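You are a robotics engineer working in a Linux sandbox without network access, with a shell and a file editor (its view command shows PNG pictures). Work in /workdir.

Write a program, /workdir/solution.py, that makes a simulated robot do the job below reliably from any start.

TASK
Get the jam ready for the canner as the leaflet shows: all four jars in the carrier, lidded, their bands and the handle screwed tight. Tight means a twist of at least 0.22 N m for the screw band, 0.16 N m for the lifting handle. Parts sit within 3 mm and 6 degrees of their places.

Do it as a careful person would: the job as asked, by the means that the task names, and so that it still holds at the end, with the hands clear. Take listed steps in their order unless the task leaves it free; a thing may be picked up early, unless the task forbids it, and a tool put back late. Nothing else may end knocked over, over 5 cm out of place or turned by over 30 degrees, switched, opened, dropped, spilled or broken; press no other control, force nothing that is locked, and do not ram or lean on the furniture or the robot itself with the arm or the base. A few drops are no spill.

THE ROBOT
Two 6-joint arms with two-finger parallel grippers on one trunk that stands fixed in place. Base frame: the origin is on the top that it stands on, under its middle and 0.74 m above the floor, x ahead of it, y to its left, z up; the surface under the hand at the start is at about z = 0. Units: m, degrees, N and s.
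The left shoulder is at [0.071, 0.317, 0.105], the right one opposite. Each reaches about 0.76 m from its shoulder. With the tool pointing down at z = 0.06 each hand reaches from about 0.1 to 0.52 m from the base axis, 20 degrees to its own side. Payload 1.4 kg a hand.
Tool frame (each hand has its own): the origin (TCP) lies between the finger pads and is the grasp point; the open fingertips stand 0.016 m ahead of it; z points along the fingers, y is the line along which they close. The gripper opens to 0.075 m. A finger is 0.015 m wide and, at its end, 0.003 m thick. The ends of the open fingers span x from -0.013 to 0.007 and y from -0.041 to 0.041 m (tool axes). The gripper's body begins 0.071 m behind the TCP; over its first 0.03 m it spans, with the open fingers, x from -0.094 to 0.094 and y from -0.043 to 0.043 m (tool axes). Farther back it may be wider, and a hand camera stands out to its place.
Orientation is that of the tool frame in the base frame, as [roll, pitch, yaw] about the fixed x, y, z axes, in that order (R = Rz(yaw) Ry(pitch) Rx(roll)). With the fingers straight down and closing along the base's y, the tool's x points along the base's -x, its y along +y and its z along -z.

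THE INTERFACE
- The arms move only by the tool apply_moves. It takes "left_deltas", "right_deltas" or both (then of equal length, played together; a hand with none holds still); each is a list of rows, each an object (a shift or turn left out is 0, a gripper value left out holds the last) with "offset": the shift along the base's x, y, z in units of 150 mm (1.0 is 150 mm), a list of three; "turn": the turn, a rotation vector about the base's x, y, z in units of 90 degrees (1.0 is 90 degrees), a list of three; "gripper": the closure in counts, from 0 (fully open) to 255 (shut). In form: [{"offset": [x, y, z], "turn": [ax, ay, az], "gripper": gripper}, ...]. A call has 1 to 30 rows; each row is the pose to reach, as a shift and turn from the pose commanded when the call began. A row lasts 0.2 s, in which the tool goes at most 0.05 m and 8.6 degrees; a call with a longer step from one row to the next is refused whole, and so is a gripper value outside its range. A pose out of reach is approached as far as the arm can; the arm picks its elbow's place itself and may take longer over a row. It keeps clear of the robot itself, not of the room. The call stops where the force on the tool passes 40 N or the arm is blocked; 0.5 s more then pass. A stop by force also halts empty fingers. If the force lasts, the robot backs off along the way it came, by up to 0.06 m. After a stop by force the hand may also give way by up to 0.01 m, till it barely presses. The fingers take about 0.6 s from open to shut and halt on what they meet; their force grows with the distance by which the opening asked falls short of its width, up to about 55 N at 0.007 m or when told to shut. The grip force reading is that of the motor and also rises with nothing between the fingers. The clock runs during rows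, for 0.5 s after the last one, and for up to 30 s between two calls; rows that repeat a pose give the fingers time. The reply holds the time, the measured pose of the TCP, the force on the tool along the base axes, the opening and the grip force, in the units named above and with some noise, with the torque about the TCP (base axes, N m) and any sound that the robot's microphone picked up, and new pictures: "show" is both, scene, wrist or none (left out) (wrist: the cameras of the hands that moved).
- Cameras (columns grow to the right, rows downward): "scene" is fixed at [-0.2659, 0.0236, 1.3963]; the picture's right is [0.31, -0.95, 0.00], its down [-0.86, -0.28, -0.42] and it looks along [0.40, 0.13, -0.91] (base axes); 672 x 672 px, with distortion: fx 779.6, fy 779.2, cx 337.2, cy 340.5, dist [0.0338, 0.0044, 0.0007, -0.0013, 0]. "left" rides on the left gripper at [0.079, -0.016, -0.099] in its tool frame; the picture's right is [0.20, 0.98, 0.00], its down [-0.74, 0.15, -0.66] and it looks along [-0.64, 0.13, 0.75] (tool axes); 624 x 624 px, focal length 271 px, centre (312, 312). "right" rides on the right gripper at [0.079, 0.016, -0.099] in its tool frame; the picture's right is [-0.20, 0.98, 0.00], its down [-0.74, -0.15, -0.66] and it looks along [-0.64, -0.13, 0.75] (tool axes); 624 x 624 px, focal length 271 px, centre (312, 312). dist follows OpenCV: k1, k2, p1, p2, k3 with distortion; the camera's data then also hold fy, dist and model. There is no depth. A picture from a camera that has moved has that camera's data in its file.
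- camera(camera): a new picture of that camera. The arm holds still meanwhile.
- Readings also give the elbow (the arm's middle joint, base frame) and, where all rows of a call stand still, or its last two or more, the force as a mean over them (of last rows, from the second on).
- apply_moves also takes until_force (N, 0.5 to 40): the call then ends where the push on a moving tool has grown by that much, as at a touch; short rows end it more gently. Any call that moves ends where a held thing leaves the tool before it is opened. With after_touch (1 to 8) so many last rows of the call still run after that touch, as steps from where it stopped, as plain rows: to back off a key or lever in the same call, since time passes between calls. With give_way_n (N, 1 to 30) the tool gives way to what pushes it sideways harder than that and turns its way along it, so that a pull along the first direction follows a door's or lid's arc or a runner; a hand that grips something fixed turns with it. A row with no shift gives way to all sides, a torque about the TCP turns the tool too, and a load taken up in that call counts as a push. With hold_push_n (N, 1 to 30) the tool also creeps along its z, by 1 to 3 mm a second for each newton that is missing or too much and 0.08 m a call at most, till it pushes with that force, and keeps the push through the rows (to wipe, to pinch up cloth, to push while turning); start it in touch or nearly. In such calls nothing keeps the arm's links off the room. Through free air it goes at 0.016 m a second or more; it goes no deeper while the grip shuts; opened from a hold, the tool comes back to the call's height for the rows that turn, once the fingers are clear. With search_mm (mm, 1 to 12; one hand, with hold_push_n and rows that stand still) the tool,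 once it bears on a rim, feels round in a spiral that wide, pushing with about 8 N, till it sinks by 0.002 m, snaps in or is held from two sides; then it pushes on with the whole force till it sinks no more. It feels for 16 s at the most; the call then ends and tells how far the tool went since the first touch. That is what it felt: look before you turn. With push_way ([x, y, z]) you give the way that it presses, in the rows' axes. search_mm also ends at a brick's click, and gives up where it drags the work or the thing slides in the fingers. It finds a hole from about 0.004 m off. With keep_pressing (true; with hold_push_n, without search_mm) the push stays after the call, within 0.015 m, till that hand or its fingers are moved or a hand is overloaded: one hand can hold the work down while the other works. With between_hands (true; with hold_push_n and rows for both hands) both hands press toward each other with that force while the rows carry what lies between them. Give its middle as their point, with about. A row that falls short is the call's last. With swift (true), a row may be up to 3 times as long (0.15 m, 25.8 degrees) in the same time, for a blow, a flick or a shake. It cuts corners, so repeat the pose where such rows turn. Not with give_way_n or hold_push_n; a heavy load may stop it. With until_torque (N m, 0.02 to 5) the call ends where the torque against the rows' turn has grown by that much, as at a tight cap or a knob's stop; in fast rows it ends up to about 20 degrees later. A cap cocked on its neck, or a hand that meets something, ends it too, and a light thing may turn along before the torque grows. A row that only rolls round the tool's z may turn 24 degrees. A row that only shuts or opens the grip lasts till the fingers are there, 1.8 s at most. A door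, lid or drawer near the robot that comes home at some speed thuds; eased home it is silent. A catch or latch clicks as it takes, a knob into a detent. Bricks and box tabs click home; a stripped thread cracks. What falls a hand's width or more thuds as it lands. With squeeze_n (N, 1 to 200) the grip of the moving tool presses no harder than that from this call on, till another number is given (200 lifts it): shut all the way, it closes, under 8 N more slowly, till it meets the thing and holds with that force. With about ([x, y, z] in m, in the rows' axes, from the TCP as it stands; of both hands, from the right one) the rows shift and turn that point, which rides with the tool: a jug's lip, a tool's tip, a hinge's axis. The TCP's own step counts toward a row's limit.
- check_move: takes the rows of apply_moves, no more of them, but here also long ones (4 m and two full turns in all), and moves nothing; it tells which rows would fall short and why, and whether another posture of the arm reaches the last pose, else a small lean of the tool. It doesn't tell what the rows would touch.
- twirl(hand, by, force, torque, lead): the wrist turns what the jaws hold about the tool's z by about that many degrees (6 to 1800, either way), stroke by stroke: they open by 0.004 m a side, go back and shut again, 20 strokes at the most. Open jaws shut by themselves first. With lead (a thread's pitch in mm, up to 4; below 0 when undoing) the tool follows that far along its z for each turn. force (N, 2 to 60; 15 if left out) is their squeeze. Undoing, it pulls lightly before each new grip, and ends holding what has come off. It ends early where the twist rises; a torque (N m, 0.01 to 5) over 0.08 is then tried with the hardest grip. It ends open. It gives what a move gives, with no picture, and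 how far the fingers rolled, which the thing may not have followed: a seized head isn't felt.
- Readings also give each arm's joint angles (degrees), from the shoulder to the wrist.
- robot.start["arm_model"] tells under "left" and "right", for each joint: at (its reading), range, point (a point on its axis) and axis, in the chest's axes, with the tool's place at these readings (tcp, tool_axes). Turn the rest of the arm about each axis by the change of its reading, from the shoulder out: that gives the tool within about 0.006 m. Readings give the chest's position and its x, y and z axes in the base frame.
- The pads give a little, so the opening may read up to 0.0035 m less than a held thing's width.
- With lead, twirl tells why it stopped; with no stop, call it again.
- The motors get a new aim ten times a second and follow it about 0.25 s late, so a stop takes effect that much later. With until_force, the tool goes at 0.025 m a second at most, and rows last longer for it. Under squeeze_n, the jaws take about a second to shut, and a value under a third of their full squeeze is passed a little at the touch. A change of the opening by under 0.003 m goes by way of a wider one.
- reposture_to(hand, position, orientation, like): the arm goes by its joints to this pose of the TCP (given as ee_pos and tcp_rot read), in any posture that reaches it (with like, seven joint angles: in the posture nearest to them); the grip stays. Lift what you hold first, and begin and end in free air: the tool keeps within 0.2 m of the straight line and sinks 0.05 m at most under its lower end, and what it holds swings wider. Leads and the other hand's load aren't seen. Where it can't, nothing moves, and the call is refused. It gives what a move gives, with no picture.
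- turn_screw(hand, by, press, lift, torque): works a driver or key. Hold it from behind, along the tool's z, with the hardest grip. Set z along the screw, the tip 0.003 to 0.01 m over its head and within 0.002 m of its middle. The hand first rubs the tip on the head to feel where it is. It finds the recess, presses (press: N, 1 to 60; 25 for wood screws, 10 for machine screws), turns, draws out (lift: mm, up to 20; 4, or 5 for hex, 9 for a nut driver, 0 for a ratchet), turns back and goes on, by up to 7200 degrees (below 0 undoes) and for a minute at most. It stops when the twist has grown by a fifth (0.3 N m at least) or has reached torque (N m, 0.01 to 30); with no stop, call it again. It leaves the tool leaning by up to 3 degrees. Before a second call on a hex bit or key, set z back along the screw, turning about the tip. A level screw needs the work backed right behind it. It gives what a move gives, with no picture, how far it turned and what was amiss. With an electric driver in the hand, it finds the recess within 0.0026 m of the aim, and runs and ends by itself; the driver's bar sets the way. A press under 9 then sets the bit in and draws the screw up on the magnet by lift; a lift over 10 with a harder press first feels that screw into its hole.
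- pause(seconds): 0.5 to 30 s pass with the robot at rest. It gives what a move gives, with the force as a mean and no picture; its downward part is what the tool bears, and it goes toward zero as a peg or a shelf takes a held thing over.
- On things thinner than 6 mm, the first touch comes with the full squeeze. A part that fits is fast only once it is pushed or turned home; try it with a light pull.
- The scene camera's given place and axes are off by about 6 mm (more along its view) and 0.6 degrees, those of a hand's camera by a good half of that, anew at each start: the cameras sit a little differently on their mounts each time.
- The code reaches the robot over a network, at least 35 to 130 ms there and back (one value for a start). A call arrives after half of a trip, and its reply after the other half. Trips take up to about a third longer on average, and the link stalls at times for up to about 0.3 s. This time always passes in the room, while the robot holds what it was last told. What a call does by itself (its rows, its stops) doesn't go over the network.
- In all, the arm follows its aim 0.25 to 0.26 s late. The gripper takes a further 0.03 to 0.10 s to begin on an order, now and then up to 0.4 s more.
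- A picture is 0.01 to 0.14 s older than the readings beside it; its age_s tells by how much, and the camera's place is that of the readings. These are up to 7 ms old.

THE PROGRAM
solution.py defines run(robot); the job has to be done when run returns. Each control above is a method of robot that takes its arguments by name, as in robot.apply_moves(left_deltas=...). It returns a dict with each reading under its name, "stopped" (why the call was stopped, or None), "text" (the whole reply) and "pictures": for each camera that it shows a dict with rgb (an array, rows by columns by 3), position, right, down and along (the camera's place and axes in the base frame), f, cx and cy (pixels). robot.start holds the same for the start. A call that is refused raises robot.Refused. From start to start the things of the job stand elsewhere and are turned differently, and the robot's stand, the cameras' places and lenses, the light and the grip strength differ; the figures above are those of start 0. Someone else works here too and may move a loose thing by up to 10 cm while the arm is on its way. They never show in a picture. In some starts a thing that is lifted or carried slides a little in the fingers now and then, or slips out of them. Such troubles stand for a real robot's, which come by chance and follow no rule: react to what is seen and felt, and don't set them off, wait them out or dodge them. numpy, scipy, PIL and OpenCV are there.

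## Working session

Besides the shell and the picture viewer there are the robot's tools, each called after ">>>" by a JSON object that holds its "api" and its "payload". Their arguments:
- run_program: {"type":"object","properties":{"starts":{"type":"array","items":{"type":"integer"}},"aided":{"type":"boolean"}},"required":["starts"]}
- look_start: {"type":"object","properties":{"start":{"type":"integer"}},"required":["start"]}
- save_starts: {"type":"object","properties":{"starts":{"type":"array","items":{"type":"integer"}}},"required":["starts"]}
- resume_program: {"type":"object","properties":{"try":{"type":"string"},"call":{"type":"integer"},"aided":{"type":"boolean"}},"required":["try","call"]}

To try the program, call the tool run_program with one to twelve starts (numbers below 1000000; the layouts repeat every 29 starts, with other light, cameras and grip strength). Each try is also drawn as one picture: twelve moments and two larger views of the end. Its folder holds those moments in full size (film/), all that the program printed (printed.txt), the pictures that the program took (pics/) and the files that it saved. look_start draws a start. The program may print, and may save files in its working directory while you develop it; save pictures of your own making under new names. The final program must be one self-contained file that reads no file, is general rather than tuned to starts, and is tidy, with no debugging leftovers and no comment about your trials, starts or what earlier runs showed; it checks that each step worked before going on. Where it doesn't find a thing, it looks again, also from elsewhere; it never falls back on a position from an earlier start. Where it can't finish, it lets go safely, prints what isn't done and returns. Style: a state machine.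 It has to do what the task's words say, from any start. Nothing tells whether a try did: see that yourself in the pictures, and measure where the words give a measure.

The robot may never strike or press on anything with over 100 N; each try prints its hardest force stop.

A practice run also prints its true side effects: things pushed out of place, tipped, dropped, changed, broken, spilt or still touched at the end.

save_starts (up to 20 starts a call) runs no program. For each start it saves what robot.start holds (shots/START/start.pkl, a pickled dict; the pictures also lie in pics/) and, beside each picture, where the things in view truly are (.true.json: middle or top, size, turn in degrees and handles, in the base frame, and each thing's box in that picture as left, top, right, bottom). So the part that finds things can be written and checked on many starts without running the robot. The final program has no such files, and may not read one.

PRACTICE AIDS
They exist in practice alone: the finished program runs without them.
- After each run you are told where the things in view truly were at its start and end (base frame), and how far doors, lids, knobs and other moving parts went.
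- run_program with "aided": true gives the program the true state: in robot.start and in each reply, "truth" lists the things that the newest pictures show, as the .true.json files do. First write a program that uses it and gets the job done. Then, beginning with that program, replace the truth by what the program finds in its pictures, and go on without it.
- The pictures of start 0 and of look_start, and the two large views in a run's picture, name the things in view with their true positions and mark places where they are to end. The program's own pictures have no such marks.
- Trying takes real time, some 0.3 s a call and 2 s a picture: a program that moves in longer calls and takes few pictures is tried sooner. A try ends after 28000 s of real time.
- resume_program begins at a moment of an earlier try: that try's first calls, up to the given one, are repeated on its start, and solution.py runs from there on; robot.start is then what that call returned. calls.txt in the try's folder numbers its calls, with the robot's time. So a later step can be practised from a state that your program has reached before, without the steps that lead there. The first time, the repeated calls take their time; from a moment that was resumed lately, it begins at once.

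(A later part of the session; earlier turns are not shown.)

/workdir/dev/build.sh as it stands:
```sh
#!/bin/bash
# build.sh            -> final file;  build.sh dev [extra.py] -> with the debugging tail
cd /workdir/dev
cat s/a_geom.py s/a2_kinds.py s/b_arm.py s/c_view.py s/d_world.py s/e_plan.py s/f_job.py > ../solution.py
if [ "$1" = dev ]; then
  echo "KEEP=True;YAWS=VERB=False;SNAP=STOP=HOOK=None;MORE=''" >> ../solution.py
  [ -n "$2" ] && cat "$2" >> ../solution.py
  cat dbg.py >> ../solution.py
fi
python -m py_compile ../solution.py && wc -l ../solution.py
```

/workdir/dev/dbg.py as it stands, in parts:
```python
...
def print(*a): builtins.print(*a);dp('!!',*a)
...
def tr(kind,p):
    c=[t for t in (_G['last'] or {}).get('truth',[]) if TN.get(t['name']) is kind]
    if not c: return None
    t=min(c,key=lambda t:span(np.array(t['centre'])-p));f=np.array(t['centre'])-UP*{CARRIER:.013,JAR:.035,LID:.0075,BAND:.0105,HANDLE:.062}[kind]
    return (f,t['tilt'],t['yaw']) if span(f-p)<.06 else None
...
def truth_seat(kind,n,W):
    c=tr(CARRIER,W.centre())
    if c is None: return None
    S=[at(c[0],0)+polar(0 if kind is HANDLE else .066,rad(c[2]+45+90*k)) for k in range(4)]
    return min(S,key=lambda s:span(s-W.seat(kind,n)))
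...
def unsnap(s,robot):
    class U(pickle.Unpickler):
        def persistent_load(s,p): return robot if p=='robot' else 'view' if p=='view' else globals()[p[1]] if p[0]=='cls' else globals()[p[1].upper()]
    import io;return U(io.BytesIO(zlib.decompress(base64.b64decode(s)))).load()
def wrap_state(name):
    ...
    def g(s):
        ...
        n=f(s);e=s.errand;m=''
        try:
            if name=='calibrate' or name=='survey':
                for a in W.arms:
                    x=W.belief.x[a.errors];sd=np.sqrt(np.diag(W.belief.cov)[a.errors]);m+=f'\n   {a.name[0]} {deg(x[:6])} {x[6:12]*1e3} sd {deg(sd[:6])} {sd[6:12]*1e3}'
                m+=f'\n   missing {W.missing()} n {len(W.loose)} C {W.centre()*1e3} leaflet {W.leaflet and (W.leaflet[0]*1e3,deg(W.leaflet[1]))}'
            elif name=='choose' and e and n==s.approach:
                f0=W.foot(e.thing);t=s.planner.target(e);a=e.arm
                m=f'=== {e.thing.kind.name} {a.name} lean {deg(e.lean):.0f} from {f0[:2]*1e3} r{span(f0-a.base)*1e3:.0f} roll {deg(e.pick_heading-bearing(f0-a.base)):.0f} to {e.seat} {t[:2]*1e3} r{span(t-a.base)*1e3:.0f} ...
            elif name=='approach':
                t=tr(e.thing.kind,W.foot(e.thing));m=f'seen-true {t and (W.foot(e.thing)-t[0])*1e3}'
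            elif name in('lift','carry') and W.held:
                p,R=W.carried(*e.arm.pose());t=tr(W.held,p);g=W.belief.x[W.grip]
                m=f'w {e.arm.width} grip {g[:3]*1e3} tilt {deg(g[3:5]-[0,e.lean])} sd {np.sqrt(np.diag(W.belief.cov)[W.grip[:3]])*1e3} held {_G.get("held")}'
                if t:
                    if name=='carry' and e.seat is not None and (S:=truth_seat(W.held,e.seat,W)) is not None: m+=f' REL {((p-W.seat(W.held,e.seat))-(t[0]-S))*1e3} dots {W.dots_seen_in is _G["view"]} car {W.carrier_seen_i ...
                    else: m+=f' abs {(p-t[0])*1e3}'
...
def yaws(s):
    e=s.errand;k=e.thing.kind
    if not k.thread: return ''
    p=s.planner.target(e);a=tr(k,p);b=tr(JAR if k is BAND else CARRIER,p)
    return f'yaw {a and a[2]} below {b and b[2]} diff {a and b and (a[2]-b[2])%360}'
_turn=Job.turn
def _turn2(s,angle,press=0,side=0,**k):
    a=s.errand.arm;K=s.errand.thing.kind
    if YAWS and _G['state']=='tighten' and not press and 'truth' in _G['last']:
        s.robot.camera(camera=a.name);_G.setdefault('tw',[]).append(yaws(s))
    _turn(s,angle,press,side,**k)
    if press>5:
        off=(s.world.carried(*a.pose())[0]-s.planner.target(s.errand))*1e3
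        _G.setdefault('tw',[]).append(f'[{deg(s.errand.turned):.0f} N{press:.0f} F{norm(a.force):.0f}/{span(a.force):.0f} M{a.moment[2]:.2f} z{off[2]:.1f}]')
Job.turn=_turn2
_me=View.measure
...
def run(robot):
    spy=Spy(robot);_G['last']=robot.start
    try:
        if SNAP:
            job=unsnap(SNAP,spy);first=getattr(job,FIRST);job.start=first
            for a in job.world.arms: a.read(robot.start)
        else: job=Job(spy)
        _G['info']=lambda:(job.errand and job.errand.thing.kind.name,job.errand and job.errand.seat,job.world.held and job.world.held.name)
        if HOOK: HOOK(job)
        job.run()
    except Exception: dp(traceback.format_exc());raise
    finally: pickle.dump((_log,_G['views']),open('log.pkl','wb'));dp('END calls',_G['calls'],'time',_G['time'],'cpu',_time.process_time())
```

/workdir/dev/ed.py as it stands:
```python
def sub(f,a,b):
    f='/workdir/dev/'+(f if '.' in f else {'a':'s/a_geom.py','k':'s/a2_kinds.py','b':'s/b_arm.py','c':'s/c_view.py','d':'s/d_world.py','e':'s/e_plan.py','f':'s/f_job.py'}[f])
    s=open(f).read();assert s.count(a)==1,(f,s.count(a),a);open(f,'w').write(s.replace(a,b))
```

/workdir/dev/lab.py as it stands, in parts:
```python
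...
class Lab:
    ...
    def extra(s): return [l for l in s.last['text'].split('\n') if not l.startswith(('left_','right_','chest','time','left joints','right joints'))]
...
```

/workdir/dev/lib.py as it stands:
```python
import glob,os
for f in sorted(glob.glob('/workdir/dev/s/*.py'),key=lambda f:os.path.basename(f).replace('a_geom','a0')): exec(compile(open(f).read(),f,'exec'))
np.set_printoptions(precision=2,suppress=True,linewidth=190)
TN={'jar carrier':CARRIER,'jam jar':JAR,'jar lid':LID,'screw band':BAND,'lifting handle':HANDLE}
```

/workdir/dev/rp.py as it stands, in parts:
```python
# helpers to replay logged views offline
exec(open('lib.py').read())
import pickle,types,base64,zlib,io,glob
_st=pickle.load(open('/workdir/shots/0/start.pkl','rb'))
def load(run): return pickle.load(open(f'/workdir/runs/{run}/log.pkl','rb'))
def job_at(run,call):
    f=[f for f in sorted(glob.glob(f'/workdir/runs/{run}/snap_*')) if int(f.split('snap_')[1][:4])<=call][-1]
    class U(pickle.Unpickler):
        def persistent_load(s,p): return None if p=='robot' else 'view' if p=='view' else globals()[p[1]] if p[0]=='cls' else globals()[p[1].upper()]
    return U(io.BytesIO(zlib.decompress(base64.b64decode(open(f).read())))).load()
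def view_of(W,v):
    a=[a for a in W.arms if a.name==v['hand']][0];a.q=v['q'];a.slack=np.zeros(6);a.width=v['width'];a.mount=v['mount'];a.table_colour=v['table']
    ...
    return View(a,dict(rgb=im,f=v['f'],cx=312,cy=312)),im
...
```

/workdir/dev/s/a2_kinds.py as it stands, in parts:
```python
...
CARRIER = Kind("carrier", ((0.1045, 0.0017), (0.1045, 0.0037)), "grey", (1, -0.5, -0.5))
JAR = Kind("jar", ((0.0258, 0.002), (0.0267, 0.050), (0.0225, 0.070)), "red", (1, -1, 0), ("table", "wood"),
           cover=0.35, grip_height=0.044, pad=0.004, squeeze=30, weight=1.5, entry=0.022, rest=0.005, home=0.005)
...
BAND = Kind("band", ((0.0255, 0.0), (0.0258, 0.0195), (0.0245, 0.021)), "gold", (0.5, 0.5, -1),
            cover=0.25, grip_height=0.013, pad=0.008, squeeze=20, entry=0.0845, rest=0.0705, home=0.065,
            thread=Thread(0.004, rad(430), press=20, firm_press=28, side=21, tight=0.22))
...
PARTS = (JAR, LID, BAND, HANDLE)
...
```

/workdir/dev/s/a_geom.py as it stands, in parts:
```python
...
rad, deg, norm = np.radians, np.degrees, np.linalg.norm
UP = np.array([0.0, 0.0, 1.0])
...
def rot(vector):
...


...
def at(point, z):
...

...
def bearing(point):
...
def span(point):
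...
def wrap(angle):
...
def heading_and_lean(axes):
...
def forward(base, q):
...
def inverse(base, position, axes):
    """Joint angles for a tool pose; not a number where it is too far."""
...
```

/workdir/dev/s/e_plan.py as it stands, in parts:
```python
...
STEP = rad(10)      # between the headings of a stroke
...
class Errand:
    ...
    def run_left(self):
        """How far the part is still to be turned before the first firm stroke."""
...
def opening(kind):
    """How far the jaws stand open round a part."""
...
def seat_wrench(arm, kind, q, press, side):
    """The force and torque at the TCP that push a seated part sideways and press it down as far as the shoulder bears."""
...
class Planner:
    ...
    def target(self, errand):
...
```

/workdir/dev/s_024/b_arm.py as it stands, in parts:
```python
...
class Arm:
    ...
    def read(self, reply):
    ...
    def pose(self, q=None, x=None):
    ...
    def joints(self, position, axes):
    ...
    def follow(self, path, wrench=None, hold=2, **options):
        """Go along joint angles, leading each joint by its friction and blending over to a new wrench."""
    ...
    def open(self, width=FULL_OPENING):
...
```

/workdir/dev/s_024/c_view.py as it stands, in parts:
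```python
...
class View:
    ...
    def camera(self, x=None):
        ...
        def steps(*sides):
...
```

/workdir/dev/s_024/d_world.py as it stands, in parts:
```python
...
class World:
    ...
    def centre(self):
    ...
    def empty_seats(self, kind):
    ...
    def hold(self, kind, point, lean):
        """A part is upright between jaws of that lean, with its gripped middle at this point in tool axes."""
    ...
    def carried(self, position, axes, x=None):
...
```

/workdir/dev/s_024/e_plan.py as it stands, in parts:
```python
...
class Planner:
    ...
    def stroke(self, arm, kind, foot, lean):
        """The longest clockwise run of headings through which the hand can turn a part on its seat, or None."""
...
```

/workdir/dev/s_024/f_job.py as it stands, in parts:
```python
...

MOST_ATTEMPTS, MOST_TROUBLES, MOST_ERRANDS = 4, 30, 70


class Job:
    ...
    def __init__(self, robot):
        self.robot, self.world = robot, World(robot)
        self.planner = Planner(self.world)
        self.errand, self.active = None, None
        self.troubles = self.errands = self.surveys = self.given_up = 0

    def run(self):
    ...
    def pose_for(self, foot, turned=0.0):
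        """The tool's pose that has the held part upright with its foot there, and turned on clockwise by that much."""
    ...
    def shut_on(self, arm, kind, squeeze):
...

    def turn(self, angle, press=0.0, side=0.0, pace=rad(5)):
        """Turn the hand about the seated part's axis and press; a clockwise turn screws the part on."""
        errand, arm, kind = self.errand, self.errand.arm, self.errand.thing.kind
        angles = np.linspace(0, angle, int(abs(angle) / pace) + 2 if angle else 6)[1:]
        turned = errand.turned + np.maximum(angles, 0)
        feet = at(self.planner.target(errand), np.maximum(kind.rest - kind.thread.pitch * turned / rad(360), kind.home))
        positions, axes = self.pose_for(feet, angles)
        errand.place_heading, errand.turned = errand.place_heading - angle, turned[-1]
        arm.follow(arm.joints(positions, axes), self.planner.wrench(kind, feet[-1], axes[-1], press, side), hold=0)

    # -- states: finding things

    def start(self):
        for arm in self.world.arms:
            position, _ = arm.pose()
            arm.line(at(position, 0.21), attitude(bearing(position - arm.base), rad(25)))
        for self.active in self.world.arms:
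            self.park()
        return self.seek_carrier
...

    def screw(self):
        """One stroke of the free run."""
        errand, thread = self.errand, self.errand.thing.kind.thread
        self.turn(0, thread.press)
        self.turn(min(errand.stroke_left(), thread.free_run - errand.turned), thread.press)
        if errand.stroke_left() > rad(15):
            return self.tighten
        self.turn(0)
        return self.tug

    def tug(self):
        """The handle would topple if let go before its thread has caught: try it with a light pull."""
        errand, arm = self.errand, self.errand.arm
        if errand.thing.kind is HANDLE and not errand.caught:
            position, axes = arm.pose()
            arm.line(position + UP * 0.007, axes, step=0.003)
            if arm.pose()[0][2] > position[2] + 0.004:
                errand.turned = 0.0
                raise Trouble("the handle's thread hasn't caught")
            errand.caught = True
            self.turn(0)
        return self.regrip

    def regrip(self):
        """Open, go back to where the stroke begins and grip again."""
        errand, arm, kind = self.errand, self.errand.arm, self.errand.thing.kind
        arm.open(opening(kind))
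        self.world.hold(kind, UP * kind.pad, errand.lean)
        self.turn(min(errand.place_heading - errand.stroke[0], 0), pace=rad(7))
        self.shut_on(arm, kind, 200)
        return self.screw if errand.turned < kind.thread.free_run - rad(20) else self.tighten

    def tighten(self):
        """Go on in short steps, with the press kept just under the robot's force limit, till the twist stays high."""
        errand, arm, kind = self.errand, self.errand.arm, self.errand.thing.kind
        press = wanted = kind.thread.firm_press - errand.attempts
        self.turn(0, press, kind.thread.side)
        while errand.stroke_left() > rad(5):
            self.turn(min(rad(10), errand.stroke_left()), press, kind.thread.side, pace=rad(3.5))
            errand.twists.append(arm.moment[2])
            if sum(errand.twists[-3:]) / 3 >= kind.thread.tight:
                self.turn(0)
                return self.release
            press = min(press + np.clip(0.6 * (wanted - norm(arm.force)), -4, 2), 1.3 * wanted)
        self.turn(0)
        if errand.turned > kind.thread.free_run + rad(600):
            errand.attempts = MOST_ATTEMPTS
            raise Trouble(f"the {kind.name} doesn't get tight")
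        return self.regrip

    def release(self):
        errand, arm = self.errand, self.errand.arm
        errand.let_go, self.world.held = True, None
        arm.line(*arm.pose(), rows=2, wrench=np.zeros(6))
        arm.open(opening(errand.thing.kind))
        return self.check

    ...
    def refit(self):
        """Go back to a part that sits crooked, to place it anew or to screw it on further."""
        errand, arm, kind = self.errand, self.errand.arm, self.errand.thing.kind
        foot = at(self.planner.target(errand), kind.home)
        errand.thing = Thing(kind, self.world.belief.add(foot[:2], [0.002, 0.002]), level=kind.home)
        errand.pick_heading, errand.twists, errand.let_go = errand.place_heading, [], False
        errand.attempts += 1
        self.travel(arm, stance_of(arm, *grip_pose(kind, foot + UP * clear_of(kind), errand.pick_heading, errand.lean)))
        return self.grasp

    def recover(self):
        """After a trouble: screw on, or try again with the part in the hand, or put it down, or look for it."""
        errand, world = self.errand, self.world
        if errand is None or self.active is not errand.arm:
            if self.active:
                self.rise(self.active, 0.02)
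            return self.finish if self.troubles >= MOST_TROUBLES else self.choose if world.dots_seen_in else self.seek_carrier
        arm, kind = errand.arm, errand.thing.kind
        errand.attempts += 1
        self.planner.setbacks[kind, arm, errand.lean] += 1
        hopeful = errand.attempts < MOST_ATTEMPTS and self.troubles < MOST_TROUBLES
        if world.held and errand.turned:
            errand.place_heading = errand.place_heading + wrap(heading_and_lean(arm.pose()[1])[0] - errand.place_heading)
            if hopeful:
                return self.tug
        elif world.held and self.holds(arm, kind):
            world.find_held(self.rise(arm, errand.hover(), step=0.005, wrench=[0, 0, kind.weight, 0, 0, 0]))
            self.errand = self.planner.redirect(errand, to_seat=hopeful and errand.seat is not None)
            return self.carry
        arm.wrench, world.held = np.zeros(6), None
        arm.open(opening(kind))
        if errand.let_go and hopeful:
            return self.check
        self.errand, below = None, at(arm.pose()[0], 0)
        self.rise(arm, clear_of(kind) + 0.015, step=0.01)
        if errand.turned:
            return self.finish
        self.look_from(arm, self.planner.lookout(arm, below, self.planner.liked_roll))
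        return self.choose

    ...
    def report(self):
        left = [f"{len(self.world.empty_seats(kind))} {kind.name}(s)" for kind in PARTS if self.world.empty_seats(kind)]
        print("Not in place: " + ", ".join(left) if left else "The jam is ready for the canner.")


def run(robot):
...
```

```bash
cd /workdir/dev; cat > p2.py <<'E'
from ed import sub
s=open('s/f_job.py').read()
a=s.index('    def turn(self');b=s.index('    # -- states: finding things')
s=s[:a]+'''    def turn(self, angle, press=0.0, side=0.0, pace=rad(5)):
        """Turn the hand clockwise about the seated part's axis; with a press, that screws the part on."""
        errand, arm, kind = self.errand, self.errand.arm, self.errand.thing.kind
        height = max(kind.rest - kind.thread.pitch * errand.turned / rad(360), kind.home)
        foot = at(self.planner.target(errand), self.world.carried(*arm.pose())[0][2] if press else height)
        path = arm.joints(*self.pose_for(foot, np.linspace(0, angle, int(abs(angle) / pace) + 2 if angle else 6)[1:]))
        errand.place_heading -= angle
        errand.turned += max(angle, 0) if press else 0
        arm.follow(path, seat_wrench(arm, kind, path[-1], press, side), hold=0)

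'''+s[b:]
a=s.index('    def screw(self');b=s.index('    def tug(self')
s=s[:a]+'''    def screw(self):
        """One stroke of the free run."""
        errand, thread = self.errand, self.errand.thing.kind.thread
        self.turn(0, thread.press)
        self.turn(min(errand.place_heading - errand.stroke[1], errand.run_left()), thread.press)
        self.turn(0)
        return self.tug

'''+s[b:]
a=s.index('    def regrip(self');b=s.index('    def release(self')
s=s[:a]+'''    def regrip(self):
        """Open, go back to where the next stroke begins and grip again."""
        errand, arm, kind = self.errand, self.errand.arm, self.errand.thing.kind
        firm = errand.run_left() < 3 * STEP
        arm.open(opening(kind))
        self.world.hold(kind, UP * kind.pad, errand.lean)
        self.turn(errand.place_heading - (errand.firm_stroke if firm else errand.stroke)[0], pace=rad(7))
        self.shut_on(arm, kind, 200)
        return self.tighten if firm else self.screw

    def tighten(self):
        """One firm stroke, in short steps. In the first one the part still runs freely, which shows what the twist
        reads by itself at each heading; the part is tight once the twist stays well over that."""
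        errand, arm, thread = self.errand, self.errand.arm, self.errand.thing.kind.thread
        press, twists, tight = thread.firm_press - errand.attempts, [], False
        self.turn(0, press, errand.side)
        while errand.place_heading - errand.firm_stroke[1] > STEP / 2 and not tight:
            self.turn(STEP, press, errand.side, pace=rad(3.5))
            twists.append(arm.moment[2])
            if errand.idle_twists is not None:
                tight = (twists - errand.idle_twists[:len(twists)])[-3:].sum() / 3 >= thread.tight
        self.turn(0)
        if errand.idle_twists is None:
            errand.idle_twists = np.minimum(twists, MOST_IDLE_TWIST)
        if not tight and errand.turned < thread.free_run + rad(400):
            return self.regrip
        if not tight:
            self.doubts.append(f"a {errand.thing.kind.name} may not be tight")
        return self.release

'''+s[b:]
s=s.replace('''MOST_ATTEMPTS, MOST_TROUBLES, MOST_ERRANDS = 4, 30, 70
''','''MOST_ATTEMPTS, MOST_TROUBLES, MOST_ERRANDS = 4, 30, 70
MOST_IDLE_TWIST = 0.25
''')
s=s.replace('''        self.errand, self.active = None, None
''','''        self.errand, self.active, self.doubts = None, None, []
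''')
s=s.replace('''errand.pick_heading, errand.twists, errand.let_go = errand.place_heading, [], False''','''errand.pick_heading, errand.let_go = errand.place_heading, False''')
s=s.replace('''            errand.place_heading = errand.place_heading + wrap(heading_and_lean(arm.pose()[1])[0] - errand.place_heading)
''','''            short = wrap(heading_and_lean(arm.pose()[1])[0] - errand.place_heading)
            errand.place_heading, errand.turned = errand.place_heading + short, errand.turned - max(short, 0)
''')
s=s.replace('''        left = [f"{len(self.world.empty_seats(kind))} {kind.name}(s)" for kind in PARTS if self.world.empty_seats(kind)]
        print("Not in place: " + ", ".join(left) if left else "The jam is ready for the canner.")''','''        left = [f"{len(self.world.empty_seats(kind))} {kind.name}(s) not in place"
                for kind in PARTS if self.world.empty_seats(kind)] + self.doubts
        print("Not done: " + ", ".join(left) if left else "The jam is ready for the canner.")''')
open('s/f_job.py','w').write(s)
sub('dbg.py','''    if YAWS and _G['state']=='tighten' and not press and 'truth' in _G['last']:
        s.robot.camera(camera=a.name);_G.setdefault('tw',[]).append(yaws(s))
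    _turn(s,angle,press,side,**k)
    if press>5:
        off=(s.world.carried(*a.pose())[0]-s.planner.target(s.errand))*1e3
        _G.setdefault('tw',[]).append(f'[{deg(s.errand.turned):.0f} N{press:.0f} F{norm(a.force):.0f}/{span(a.force):.0f} M{a.moment[2]:.2f} z{off[2]:.1f}]')''',
'''    if YAWS and _G['state']=='tighten' and not press and 'truth' in _G['last']:
        s.robot.camera(camera=a.name);p=s.planner.target(s.errand);c=tr(CARRIER,s.world.centre());j=tr(JAR,p);S=truth_seat(K,s.errand.seat,s.world)
        _G.setdefault('tw',[]).append(yaws(s)+f' car {c and (c[0][:2]*1e3,c[2])} jar {j and S is not None and ((j[0]-S)*1e3,j[1])} gaps {deg(a.aim-a.q)}')
    _turn(s,angle,press,side,**k)
    if press>5:
        off=(s.world.carried(*a.pose())[0]-s.planner.target(s.errand))*1e3
        _G.setdefault('tw',[]).append(f'[{deg(s.errand.turned):.0f} {a.force[2]:.0f}/{span(a.force):.0f} M{a.moment[2]:.2f} z{off[2]:.0f}]')''')
sub('dbg.py',"stroke {e.stroke and deg(np.array(e.stroke)-bearing(t-a.base))}","stroke {e.stroke and deg(np.array([*e.stroke,*e.firm_stroke])-bearing(t-a.base))} {e.side}")
E
python p2.py; ls ../runs/024_start5/snap* | sed 's/.*snap_//' | tr '\n' ' '; ls ../runs/024_start5; grep -n "=== band" ../runs/024_start5/out.txt; grep -n "=== band" ../runs/024_start11/out.txt; grep -n "=== band" ../runs/024_start9/out.txt
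```

```text
0037_choose.b64 0050_carry.b64 0060_choose.b64 0066_carry.b64 0075_choose.b64 0081_carry.b64 0092_choose.b64 0102_carry.b64 0109_choose.b64 0118_carry.b64 0126_choose.b64 0135_carry.b64 0143_choose.b64 0155_carry.b64 0165_choose.b64 0178_carry.b64 0187_choose.b64 0197_carry.b64 0202_engage.b64 0222_tighten.b64 0233_tighten.b64 0246_choose.b64 0252_carry.b64 0257_engage.b64 0282_tighten.b64 0287_tighten.b64 0293_tighten.b64 0303_tighten.b64 calls.txt
film
film.png
log.pkl
out.txt
pics
printed.txt
snap_0037_choose.b64
snap_0050_carry.b64
snap_0060_choose.b64
snap_0066_carry.b64
snap_0075_choose.b64
snap_0081_carry.b64
snap_0092_choose.b64
snap_0102_carry.b64
snap_0109_choose.b64
snap_0118_carry.b64
snap_0126_choose.b64
snap_0135_carry.b64
snap_0143_choose.b64
snap_0155_carry.b64
snap_0165_choose.b64
snap_0178_carry.b64
snap_0187_choose.b64
snap_0197_carry.b64
snap_0202_engage.b64
snap_0222_tighten.b64
snap_0233_tighten.b64
snap_0246_choose.b64
snap_0252_carry.b64
snap_0257_engage.b64
snap_0282_tighten.b64
snap_0287_tighten.b64
snap_0293_tighten.b64
snap_0303_tighten.b64
solution.py
99:[187 510s] choose === band right lean 15 from [ 242.3 -199. ] r208 roll 30 to 2 [365.7 -20.9] r414 roll 0 stroke [ 90. -90.] cost -1.5
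125:[246 637s] choose === band right lean 22 from [ 392.7 -292. ] r333 roll 50 to 3 [459.6 -17.1] r490 roll 40 stroke [ 60. -70.] cost -0.9
99:[181 504s] choose === band right lean 15 from [ 466.5 -246.3] r410 roll 0 to 2 [383.5 -13.6] r432 roll 0 stroke [ 90. -90.] cost -1.6
125:[238 635s] choose === band left lean 15 from [159.7  -7.5] r323 roll 20 to 1 [395.5  78.9] r402 roll 50 stroke [ 90. -90.] cost -1.2
151:[305 786s] choose === band right lean 22 from [ 281.5 -275.1] r223 roll -50 to 3 [476.  -25.8] r498 roll -20 stroke [ 60. -60.] cost -0.7
110:[206 595s] choose === band right lean 15 from [ 504.3 -403.7] r456 roll 0 to 0 [ 269.9 -123.1] r275 roll 0 stroke [ 90. -90.] cost -1.3
141:[280 753s] choose === band right lean 8 from [ 367.3 -552.5] r398 roll 0 to 3 [ 275.7 -216.2] r231 roll 0 stroke [ 90. -90.] cost -1.2
162:[336 877s] choose === band right lean 8 from [ 128.1 -612.8] r320 roll 0 to 1 [ 176.8 -128.8] r207 roll 0 stroke [ 90. -90.] cost -0.7
165:[343 899s] choose === band right lean 0 from [ 128.3 -613. ] r320 roll 50 to 2 [ 182.5 -221.9] r145 roll 40 stroke [ 90. -90.] cost -0.2
168:[350 918s] choose === band right lean 22 from [ 380.5 -711.5] r522 roll -40 to None [ 296. -468.] r290 roll -50 stroke None cost 0.4
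179:[367 955s] choose === band right lean 8 from [ 294.6 -465.7] r287 roll -50 to 1 [ 176.6 -128.7] r207 roll -50 stroke [ 90. -90.] cost -0.1
```

```bash
cd /workdir/dev; ls; grep -l SNAP *.py *.sh; sed -n 185,190p ../runs/024_start5/calls.txt | cut -c1-200; cat ../runs/025*/calls.txt | head -5 | cut -c1-200
```

```text
a1.py
a10.py
a11.py
a12.py
a13.py
a2.py
a3.py
a4.py
a5.py
a6.py
a7.py
a8.py
a9.py
base.py
build.sh
c1.py
c2.py
c3.py
c4.py
c5.py
cal.pkl
cams.pkl
dbg.py
ds.py
e1.py
e10.py
e11.py
e12.py
e13.py
e14.py
e2.py
e3.py
e4.py
e5.py
e6.py
e7.py
e8.py
e9.py
ed.py
exp.py
exp2.py
kin.py
kin0.py
lab.py
lay.py
lib.py
mk.sh
mock.py
mock2.py
obs.pkl
p
p1.py
p2.py
pl1.py
pnp.py
pnp_core.py
rp.py
s
s_023
s_024
sheet.py
t1.py
t10.py
t11.py
t12.py
t13.py
t14.py
t15.py
t16.py
t17.py
t18.py
t2.py
t3.py
t4.py
t5.py
t6.py
t7.py
t8.py
t9.py
tw.py
v1.py
v2.py
v3.py
vs.py
w1.py
w2.py
w3.py
x.py
dbg.py
build.sh
185 507.6 s apply_moves
186 508.5 s apply_moves
187 510.5 s apply_moves
188 515.3 s apply_moves
189 520.4 s apply_moves
190 524.3 s apply_moves
1 4.6 s apply_moves
2 6.2 s apply_moves
3 8.5 s apply_moves
4 10.5 s apply_moves
5 12.5 s apply_moves
```

```bash
cd /workdir/dev; cat > res.sh <<'E'
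#!/bin/bash
# res.sh RUN CALL STATE [extra.py]: build a program that goes on from that snapshot
cd /workdir/dev
f=$(printf "../runs/$1/snap_%04d_$3.b64" $2)
{ echo "SNAP='$(cat $f)';FIRST='$3';CALL0=$2;VERB=False;YAWS=True"; [ -n "$4" ] && cat $4; } > xr.py
./build.sh dev xr.py
E
chmod +x res.sh
python - <<'E'
from ed import sub
sub('dbg.py',"            job=unsnap(SNAP,spy);first","            _G['calls']=CALL0;job=unsnap(SNAP,spy);job.__dict__.setdefault('doubts',[]);first")
E
cat > y.py <<'E'
def STOP(s,name): return name=='choose' and len(s.world.seated[BAND])>=3
E
./res.sh 024_start5 187 choose y.py
```

```text
1551 ../solution.py
```

>>> {"api": "resume_program", "payload": {"try": "024_start5", "call": 187, "aided": true}}

```text
start 5: the program ran to its end; ended at 931 s after 192 calls; force stops 0; side effects: none; picture: runs/026_start5/film.png
truly, at the start (base frame, m): jar carrier middle [0.413, 0.028, 0.013], turned -88.0 degrees; jam jar middle [0.215, 0.252, 0.035], turned -144.0 degrees; jar lid middle [0.223, 0.021, 0.008], turned -25.0 degrees; jam jar middle [0.197, 0.117, 0.035], turned -80.0 degrees; jar lid middle [0.152, -0.058, 0.008], turned -103.0 degrees; jam jar middle [0.37, 0.275, 0.035], turned 144.0 degrees; jar lid middle [0.562, -0.314, 0.008], turned -141.0 degrees; jam jar middle [0.466, 0.27, 0.035], turned -135.0 degrees; jar lid middle [0.269, -0.119, 0.008], turned 89.0 degrees; screw band middle [0.201, -0.461, 0.011], turned -147.0 degrees; screw band middle [0.245, -0.197, 0.011], turned -35.0 degrees; screw band middle [0.395, -0.29, 0.011], turned -61.0 degrees; screw band middle [0.388, -0.463, 0.011], turned 88.0 degrees; lifting handle middle [0.26, 0.375, 0.062], turned -93.0 degrees; handle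 holder middle [0.323, 0.44, 0.014], turned -90.0 degrees; leaflet middle [0.68, 0.146, 0.133], turned -87.0 degrees
truly, at the end (base frame, m): jar carrier middle [0.413, 0.029, 0.013], turned -88.0 degrees; jam jar middle [0.368, -0.019, 0.04], turned -136.0 degrees; jar lid middle [0.365, 0.074, 0.077], turned 52.0 degrees; jam jar middle [0.458, 0.077, 0.04], turned -46.0 degrees; jar lid middle [0.457, 0.077, 0.077], turned -57.0 degrees; jam jar middle [0.365, 0.074, 0.04], turned -173.0 degrees; jar lid middle [0.46, -0.015, 0.077], turned -34.0 degrees; jam jar middle [0.46, -0.015, 0.04], turned -100.0 degrees; jar lid middle [0.368, -0.019, 0.077], turned 157.0 degrees; screw band middle [0.201, -0.461, 0.011], turned -147.0 degrees; screw band middle [0.368, -0.019, 0.075], turned -82.0 degrees; screw band middle [0.365, 0.074, 0.075], turned -21.0 degrees; screw band middle [0.46, -0.015, 0.077], turned -127.0 degrees; lifting handle middle [0.26, 0.375, 0.062], turned -93.0 degrees; handle holder middle [0.323, 0.44, 0.014], turned -90.0 degrees
tighten: the right arm was stopped: stopped in row 10 (right hand): the arm was blocked; the commanded pose is now the measured one
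tighten: the right arm was stopped: stopped in row 9 (right hand): the arm was blocked; the commanded pose is now the measured one
tighten: the right arm was stopped: stopped in row 10 (right hand): the arm was blocked; the commanded pose is now the measured one
tighten: the right arm was stopped: stopped in row 9 (right hand): the arm was blocked; the commanded pose is now the measured one
Not done: 2 band(s) not in place, 1 handle(s) not in place
```

```bash
cd /workdir/runs; cut -c1-700 026_start5/out.txt
```

```text
[187 0s] choose === band right lean 15 from [ 242.3 -199. ] r208 roll 30 to 2 [365.7 -20.9] r414 roll 0 stroke [ 90. -90.  30. -50.] 21 cost -0.3
[193 533s] approach seen-true [-1.7 -1.4 -0.5]
[195 537s] grasp 
[196 539s] lift w 0.051 grip [-0.3  0.   7. ] tilt [-0.  -0.2] sd [0.7 0.2 0.9] held True abs [-2.4 -1.8  0. ] truetilt 1
[198 545s] carry w 0.051 grip [-0.4  0.   6.8] tilt [-0.2 -0. ] sd [0.6 0.2 0.9] held True REL [ 0.6  0.2 -0.4] dots True car True truetilt 1
[201 550s] place off [-0.2 -1.  -1.4] F [1.2 0.8 5.9] -> engage
[203 555s] engage turned 0 w 0.0504 
[207 567s] screw turned 180 w 0.0504 [0 18/1 M-0.03 z-5] [180 18/2 M0.06 z-7]
[207 567s] tug None
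[211 576s] regrip turned 180 w 0.0504 
[215 587s] screw turned 350 w 0.0502 [180 18/0 M-0.06 z-4] [350 18/1 M0.06 z-6]
[215 587s] tug None
[218 594s] regrip turned 350 w 0.0507 
    text 228 ['taken']
[229 608s] tighten turned 430 w 0.051 [350 24/18 M-0.17 z-12] [360 24/20 M-0.03 z-13] [370 26/20 M-0.05 z-12] [380 27/19 M-0.02 z-14] [390 26/18 M-0.02 z-13] [400 27/19 M0.00 z-12] [410 27/20 M-0.01 z-12] [420 27/21 M-0.01 z-12] [430 28/23 M-0.01 z-12] yaw -32.0 below -118.0 diff 86.0 car (array([413.,  29.]), -88.0) jar (array([0. , 0.3, 5. ]), 0) gaps [  3.6   7.4   1.1 -22.9  12.   -7.3]
[232 614s] regrip turned 430 w 0.0502 
    text 239 ['taken']
[240 624s] tighten turned 480 w 0.0502 [430 25/19 M-0.17 z-12] [440 24/22 M-0.01 z-13] [450 25/19 M0.00 z-12] [460 26/18 M0.13 z-15] [470 26/20 M0.23 z-11] [480 25/20 M0.28 z-13] yaw -79.0 below -133.0 diff 54.0 car (array([413.,  29.]), -88.0) jar (array([0. , 0.3, 5. ]), 0) gaps [ 5.3  7.4  3.5 -8.  18.6 -8.9]
[242 626s] release 
[243 628s] check share 0.53 measured (array([-0.3, -0.8,  0.7]), 0.6) true (array([ 0. , -0.7, -0.5]), 0) yaw -82.0 below -135.0 diff 53.0
[243 628s] choose === band right lean 15 from [ 392.8 -292. ] r333 roll 0 to None [232. -68.] r289 roll 0 stroke None 0.0 cost 0.8
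[246 639s] approach seen-true [-2.5 -2.  -0.5]
[248 643s] grasp 
[249 645s] lift w 0.051 grip [0.6 0.1 8.5] tilt [0.  0.3] sd [0.6 0.2 0.9] held True abs [-3.3 -1.3  0.1] truetilt 1
[251 651s] carry w 0.051 grip [0.6 0.1 8.4] tilt [0.1 0.2] sd [0.6 0.2 0.8] held True abs [-2.1 -2.   1. ] truetilt 1
[254 655s] place off [-0.6 -0.3  1. ] F [-0.9  0.4  8.3] -> release
[256 658s] release 
[257 661s] check 
[257 661s] choose === band left lean 15 from [233.9 -68. ] r407 roll 0 to 1 [363.   72.9] r379 roll 0 stroke [ 90. -90.  30. -50.] 21 cost -0.8
[265 689s] approach seen-true [-0.9 -1.8 -0.5]
[269 696s] grasp 
[270 698s] lift w 0.0504 grip [0.7 0.1 8.4] tilt [ 0.2 -0.7] sd [0.5 0.2 0.7] held True abs [-2.3 -0.8  0.5] truetilt 1
[271 704s] carry w 0.0504 grip [0.5 0.1 8.1] tilt [ 0.5 -0.8] sd [0.4 0.2 0.7] held True REL [0.7 0.5 0.4] dots True car True truetilt 1
[274 708s] place off [-0.9  0.3  0.2] F [ 1.  -0.7  7.7] -> engage
[276 714s] engage turned 0 w 0.0502 
[280 725s] screw turned 180 w 0.0502 [0 18/1 M0.02 z-2] [180 18/1 M0.01 z-5]
[280 725s] tug None
[284 735s] regrip turned 180 w 0.0502 
[288 746s] screw turned 350 w 0.0502 [180 18/3 M0.00 z-1] [350 18/2 M0.04 z-3]
[288 746s] tug None
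[291 753s] regrip turned 350 w 0.0502 
    text 301 ['taken']
[302 767s] tighten turned 430 w 0.0504 [350 25/18 M-0.04 z-11] [360 26/19 M0.14 z-11] [370 27/20 M0.06 z-11] [380 28/19 M0.07 z-11] [390 26/19 M0.11 z-10] [400 28/20 M0.05 z-10] [410 27/23 M0.02 z-10] [420 28/23 M0.03 z-10] [430 26/24 M0.05 z-10] yaw 40.0 below -144.0 diff 184.0 car (array([413.,  29.]), -88.0) jar (array([ 1.3, -0. ,  5. ]), 1) gaps [  3.9   6.4   1.7 -23.8  13.6  -7.6]
[305 773s] regrip turned 430 w 0.0502 
    text 313 ['taken']
[314 784s] tighten turned 490 w 0.0507 [430 23/17 M-0.10 z-11] [440 25/19 M0.09 z-13] [450 30/18 M0.09 z-14] [460 31/19 M0.20 z-14] [470 30/19 M0.33 z-13] [480 27/20 M0.33 z-12] [490 26/21 M0.31 z-11] yaw -18.0 below -170.0 diff 152.0 car (array([413.,  29.]), -88.0) jar (array([1.3, 1. , 5. ]), 0) gaps [  4.5   7.4   2.1 -13.3  17.9  -9.7]
[316 786s] release 
[317 788s] check share 0.54 measured (array([-0. , -0.4,  0.9]), 1.5) true (array([ 0.3, -0. , -0.5]), 0) yaw -21.0 below -173.0 diff 152.0
[317 788s] choose === band right lean 22 from [ 387.2 -465.1] r367 roll 0 to 3 [459.4 -17.4] r489 roll 0 stroke [ 70. -70.  30. -50.] 21 cost 2.6
[322 809s] approach seen-true [-1.6 -3.  -0.5]
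[324 813s] grasp 
[325 815s] lift w 0.051 grip [0.6 0.1 8.5] tilt [0.5 0.1] sd [0.6 0.2 0.8] held True abs [-2.4 -1.7 -0.2] truetilt 1
[327 823s] carry w 0.051 grip [0.5 0.1 8.5] tilt [0.7 0.3] sd [0.6 0.2 0.8] held True REL [ 0.5 -0.  -0.6] dots True car True truetilt 1
     settle [-0.8 -0.2 -1. ] -> [-0.4 -0.3  1.2] [-0.  -0.7  0.8] 6
[336 840s] place off [-1.8  1.2 -2.5] F [0.2 0.2 5.9] -> engage
[338 844s] engage turned 0 w 0.0507 
[342 855s] screw turned 140 w 0.0504 [0 18/1 M-0.06 z-6] [140 19/3 M0.10 z-9]
[342 855s] tug None
[345 863s] regrip turned 140 w 0.0507 
[349 873s] screw turned 280 w 0.0507 [140 20/2 M-0.06 z-3] [280 18/3 M0.08 z-5]
[349 873s] tug None
[352 881s] regrip turned 280 w 0.0502 
[355 888s] screw turned 350 w 0.0499 [280 17/2 M-0.04 z-5] [350 18/2 M0.07 z-6]
[355 888s] tug None
[358 892s] regrip turned 350 w 0.0502 
    text 359 ['stops so far: 1', 'stopped in row 10 (right hand): the arm was blocked; the commanded pose is now the measured one']
!! tighten: the right arm was stopped: stopped in row 10 (right hand): the arm was blocked; the commanded pose is now the measured one
[360 896s] recover -> tug
[360 896s] tug None
[363 899s] regrip turned 350 w 0.0499 
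    text 364 ['stops so far: 2', 'stopped in row 9 (right hand): the arm was blocked; the commanded pose is now the measured one']
!! tighten: the right arm was stopped: stopped in row 9 (right hand): the arm was blocked; the commanded pose is now the measured one
[365 903s] recover -> tug
[365 903s] tug None
[368 906s] regrip turned 350 w 0.0499 
    text 369 ['stops so far: 3', 'stopped in row 10 (right hand): the arm was blocked; the commanded pose is now the measured one']
!! tighten: the right arm was stopped: stopped in row 10 (right hand): the arm was blocked; the commanded pose is now the measured one
[370 910s] recover -> tug
[370 910s] tug None
[373 914s] regrip turned 350 w 0.0499 
    text 374 ['stops so far: 4', 'stopped in row 9 (right hand): the arm was blocked; the commanded pose is now the measured one']
!! tighten: the right arm was stopped: stopped in row 9 (right hand): the arm was blocked; the commanded pose is now the measured one
[377 921s] recover -> finish
[379 931s] finish 
!! Not done: 2 band(s) not in place, 1 handle(s) not in place
END calls 379 time 931.1 cpu 16.9691608
```

```bash
cd /workdir/dev; cat t14.py; cat > t19.py <<'E'
exec(open('rp.py').read())
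import sys
L,V=load(sys.argv[1]);c0=int(sys.argv[2])
for c in map(int,sys.argv[3].split(',')):
    n,k,o=L[c-c0-1];p=L[c-c0-2][2];h='left' if 'left_deltas' in k else 'right';base=np.array([.06,.3 if h=='left' else -.3,0])
    def Q(o): return inverse(base,np.array(o[h+'_ee_pos']),Rotation.from_euler('xyz',o[h+'_tcp_rot'],degrees=True).as_matrix())
    print(c,n,o['stopped'],'q before',deg(Q(p)),'after',deg(Q(o)),'F',o[h+'_ft_force'],'dt',o['time']-p['time'])
    P,R=forward(base,Q(p))
    for r in k[h+'_deltas']:
        a=inverse(base,P+np.array(r['offset'])*.15,rot(np.array(r['turn'])*rad(90))@R);print('    ',deg(a-Q(p)),np.array(r['offset'])*150,norm(r['offset'])*150,norm(r['turn'])*90)
E
python t19.py 026_start5 187 359,219,292
```

```text
# aim-vs-pose gaps at blocked stops
exec(open('rp.py').read())
import sys
def qof(o,h,base): return inverse(base,np.array(o[h+'_ee_pos']),Rotation.from_euler('xyz',o[h+'_tcp_rot'],degrees=True).as_matrix())
D=[]
for k in range(12):
  run=f'024_start{k}';L,V=load(run);st=pickle.load(open(f'/workdir/shots/{k}/start.pkl','rb'))
  for h,s in (('left',1),('right',-1)):
    base=np.array([.06,.3*s,0]);q=qof(st,h,base);p,R=forward(base,q)
    for i,(n,kw,o) in enumerate(L):
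        if n=='reposture_to' and kw['hand']==h: q=qof(o,h,base);p,R=forward(base,q);continue
        rows=kw.get(h+'_deltas')
        if not rows: continue
        P=np.array([p+np.array(r['offset'])*.15 for r in rows]);RR=np.array([rot(np.array(r['turn'])*rad(90))@R for r in rows]);A=inverse(base,P,RR)
        a0=inverse(base,p,R);p0,R0=p,R;p,R=P[-1],RR[-1];q1=qof(o,h,base);pm,Rm=forward(base,q1)
        if o['stopped'] and 'blocked' in o['stopped']:
            pq,Rq=forward(base,q)
            print(k,i+1,o['stopped'][:17],len(rows),'before gap',round(norm(p0-pq)*1e3),round(deg(norm(rotvec(R0@Rq.T))),1),deg(a0-q).round(1),'aim-after',round(norm(p-pm)*1e3),round(deg(norm(rotvec(R@Rm.T))),1),deg(A[-1]-q1).round(1),'moved',((pm-pq)*1e3).round(1),deg(q1-q).round(1),'F',o[h+'_ft_force'])
        elif norm(o[h+'_ft_force'])>24: D.append((norm(p-pm)*1e3,deg(norm(rotvec(R@Rm.T))),*abs(deg(A[-1]-q1))))
        q=q1
D=np.array(D);print(len(D));print(np.percentile(D,[50,90,97,100],axis=0))
359 apply_moves stopped in row 10 (right hand): the arm was blocked; the commanded pose is now the measured one q before [33.72 37.86 61.22 59.23 12.96 30.48] after [33.86 39.51 58.55 61.72 14.18 30.78] F [3.4, 0.8, 3.6] dt 3.199999999999932
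     [ 0.42  1.59 -0.4   3.49  2.71  0.29] [-17.71   1.63 -12.56] 21.768790743762697 5.459211221929766
     [ 0.85  3.19 -0.8   6.98  5.41  0.57] [-35.72   2.76 -23.3 ] 42.73812137700032 10.889089362263153
     [ 1.48  4.04 -0.06  9.38  7.45 -0.13] [-54.14   3.66 -32.03] 63.01021035864571 15.567553064398378
     [ 2.11  4.9   0.68 11.79  9.49 -0.83] [-72.54   4.12 -39.32] 82.61531601192661 20.26072639079271
     [ 2.74  5.75  1.42 14.19 11.53 -1.53] [-90.8    4.21 -45.2 ] 101.51537469276319 24.956871837127213
     [ 3.37  6.61  2.16 16.6  13.57 -2.24] [-108.8     4.    -49.69] 119.67802854275652 29.650755290807147
     [ 4.01  7.46  2.89 19.01 15.61 -2.94] [-126.43    3.59  -52.85] 137.0751419875479 34.339192273237536
     [ 4.64  8.32  3.63 21.42 17.65 -3.64] [-143.57    3.05  -54.73] 153.6825786611836 39.01979938981784
     [ 5.27  9.17  4.37 23.82 19.69 -4.34] [-160.15    2.46  -55.4 ] 169.48025563086446 43.69054693435611
     [ 5.9  10.03  5.11 26.23 21.73 -5.04] [-176.07    1.91  -54.94] 184.45227676685442 48.349569259425365
219 apply_moves None q before [42.24 25.25 80.53 58.95  9.05 29.94] after [43.03 27.36 79.63 61.08 10.8  29.99] F [16.8, -5.8, 24.1] dt 2.5
     [ 0.52  1.49 -0.08  2.76  2.78  0.4 ] [-16.52   0.47 -10.13] 19.387573350393502 5.09588237391146
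     [ 1.03  2.98 -0.17  5.52  5.56  0.81] [-33.21   0.47 -18.77] 38.14602064706892 10.15452667447326
     [1.56 3.81 0.6  7.56 7.77 0.17] [-49.98  -1.17 -25.55] 56.14475605210981 14.471969307389427
     [ 2.1   4.63  1.37  9.6   9.98 -0.48] [-66.66  -3.12 -31.07] 73.61041409691883 18.819925011017038
     [ 2.63  5.46  2.14 11.64 12.19 -1.12] [-83.14  -5.31 -35.36] 90.50303217867835 23.179150136351357
     [ 3.17  6.29  2.91 13.67 14.4  -1.76] [-99.34  -7.66 -38.43] 106.79177196331042 27.541674292719527
     [ 3.7   7.12  3.68 15.71 16.61 -2.39] [-115.18  -10.1   -40.33] 122.4502945018133 31.903121926360004
     [ 4.23  7.94  4.45 17.75 18.82 -3.03] [-130.56  -12.53  -41.11] 137.45569086699703 36.26054288777573
     [ 4.76  8.77  5.22 19.79 21.03 -3.67] [-145.43  -14.89  -40.84] 151.78820943839048 40.61163455369958
     [ 5.3   9.6   5.99 21.83 23.23 -4.31] [-159.71  -17.1   -39.59] 165.43122038314823 44.9544138353328
292 apply_moves None q before [-35.32  19.42  89.13  58.77   3.29  26.44] after [-34.55  21.18  88.59  60.56   5.06  26.34] F [-1.6, -17.6, 24.9] dt 2.599999999999909
     [0.57 1.24 0.24 2.55 2.16 0.3 ] [-4.41 15.03 -9.1 ] 18.113810719525038 4.683163862103743
     [1.15 2.48 0.48 5.11 4.32 0.6 ] [ -9.29  30.09 -16.89] 35.73535319302239 9.337455133014782
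     [ 1.65  3.25  1.26  7.13  6.52 -0.04] [-14.68  45.62 -23.01] 53.15866619323017 13.525836234600476
     [ 2.15  4.02  2.03  9.15  8.73 -0.68] [-20.34  61.03 -27.89] 70.11423775511997 17.75091563386895
     [ 2.65  4.79  2.81 11.17 10.94 -1.33] [-26.18  76.25 -31.55] 86.56990136123974 21.990542978302134
     [ 3.15  5.56  3.58 13.19 13.15 -1.97] [-32.11  91.2  -34.01] 102.49723665487788 26.235987690564198
     [ 3.65  6.33  4.36 15.22 15.36 -2.61] [-38.02 105.83 -35.32] 117.87045581612104 30.482648507438505
     [ 4.15  7.1   5.14 17.24 17.57 -3.26] [-43.85 120.07 -35.51] 132.66621514722672 34.72752821016519
     [ 4.65  7.88  5.91 19.26 19.78 -3.9 ] [-49.48 133.87 -34.64] 146.86362665401845 38.968350657127196
     [ 5.15  8.65  6.69 21.28 21.99 -4.54] [-54.85 147.17 -32.78] 160.4443256583557 43.20319529076149
```

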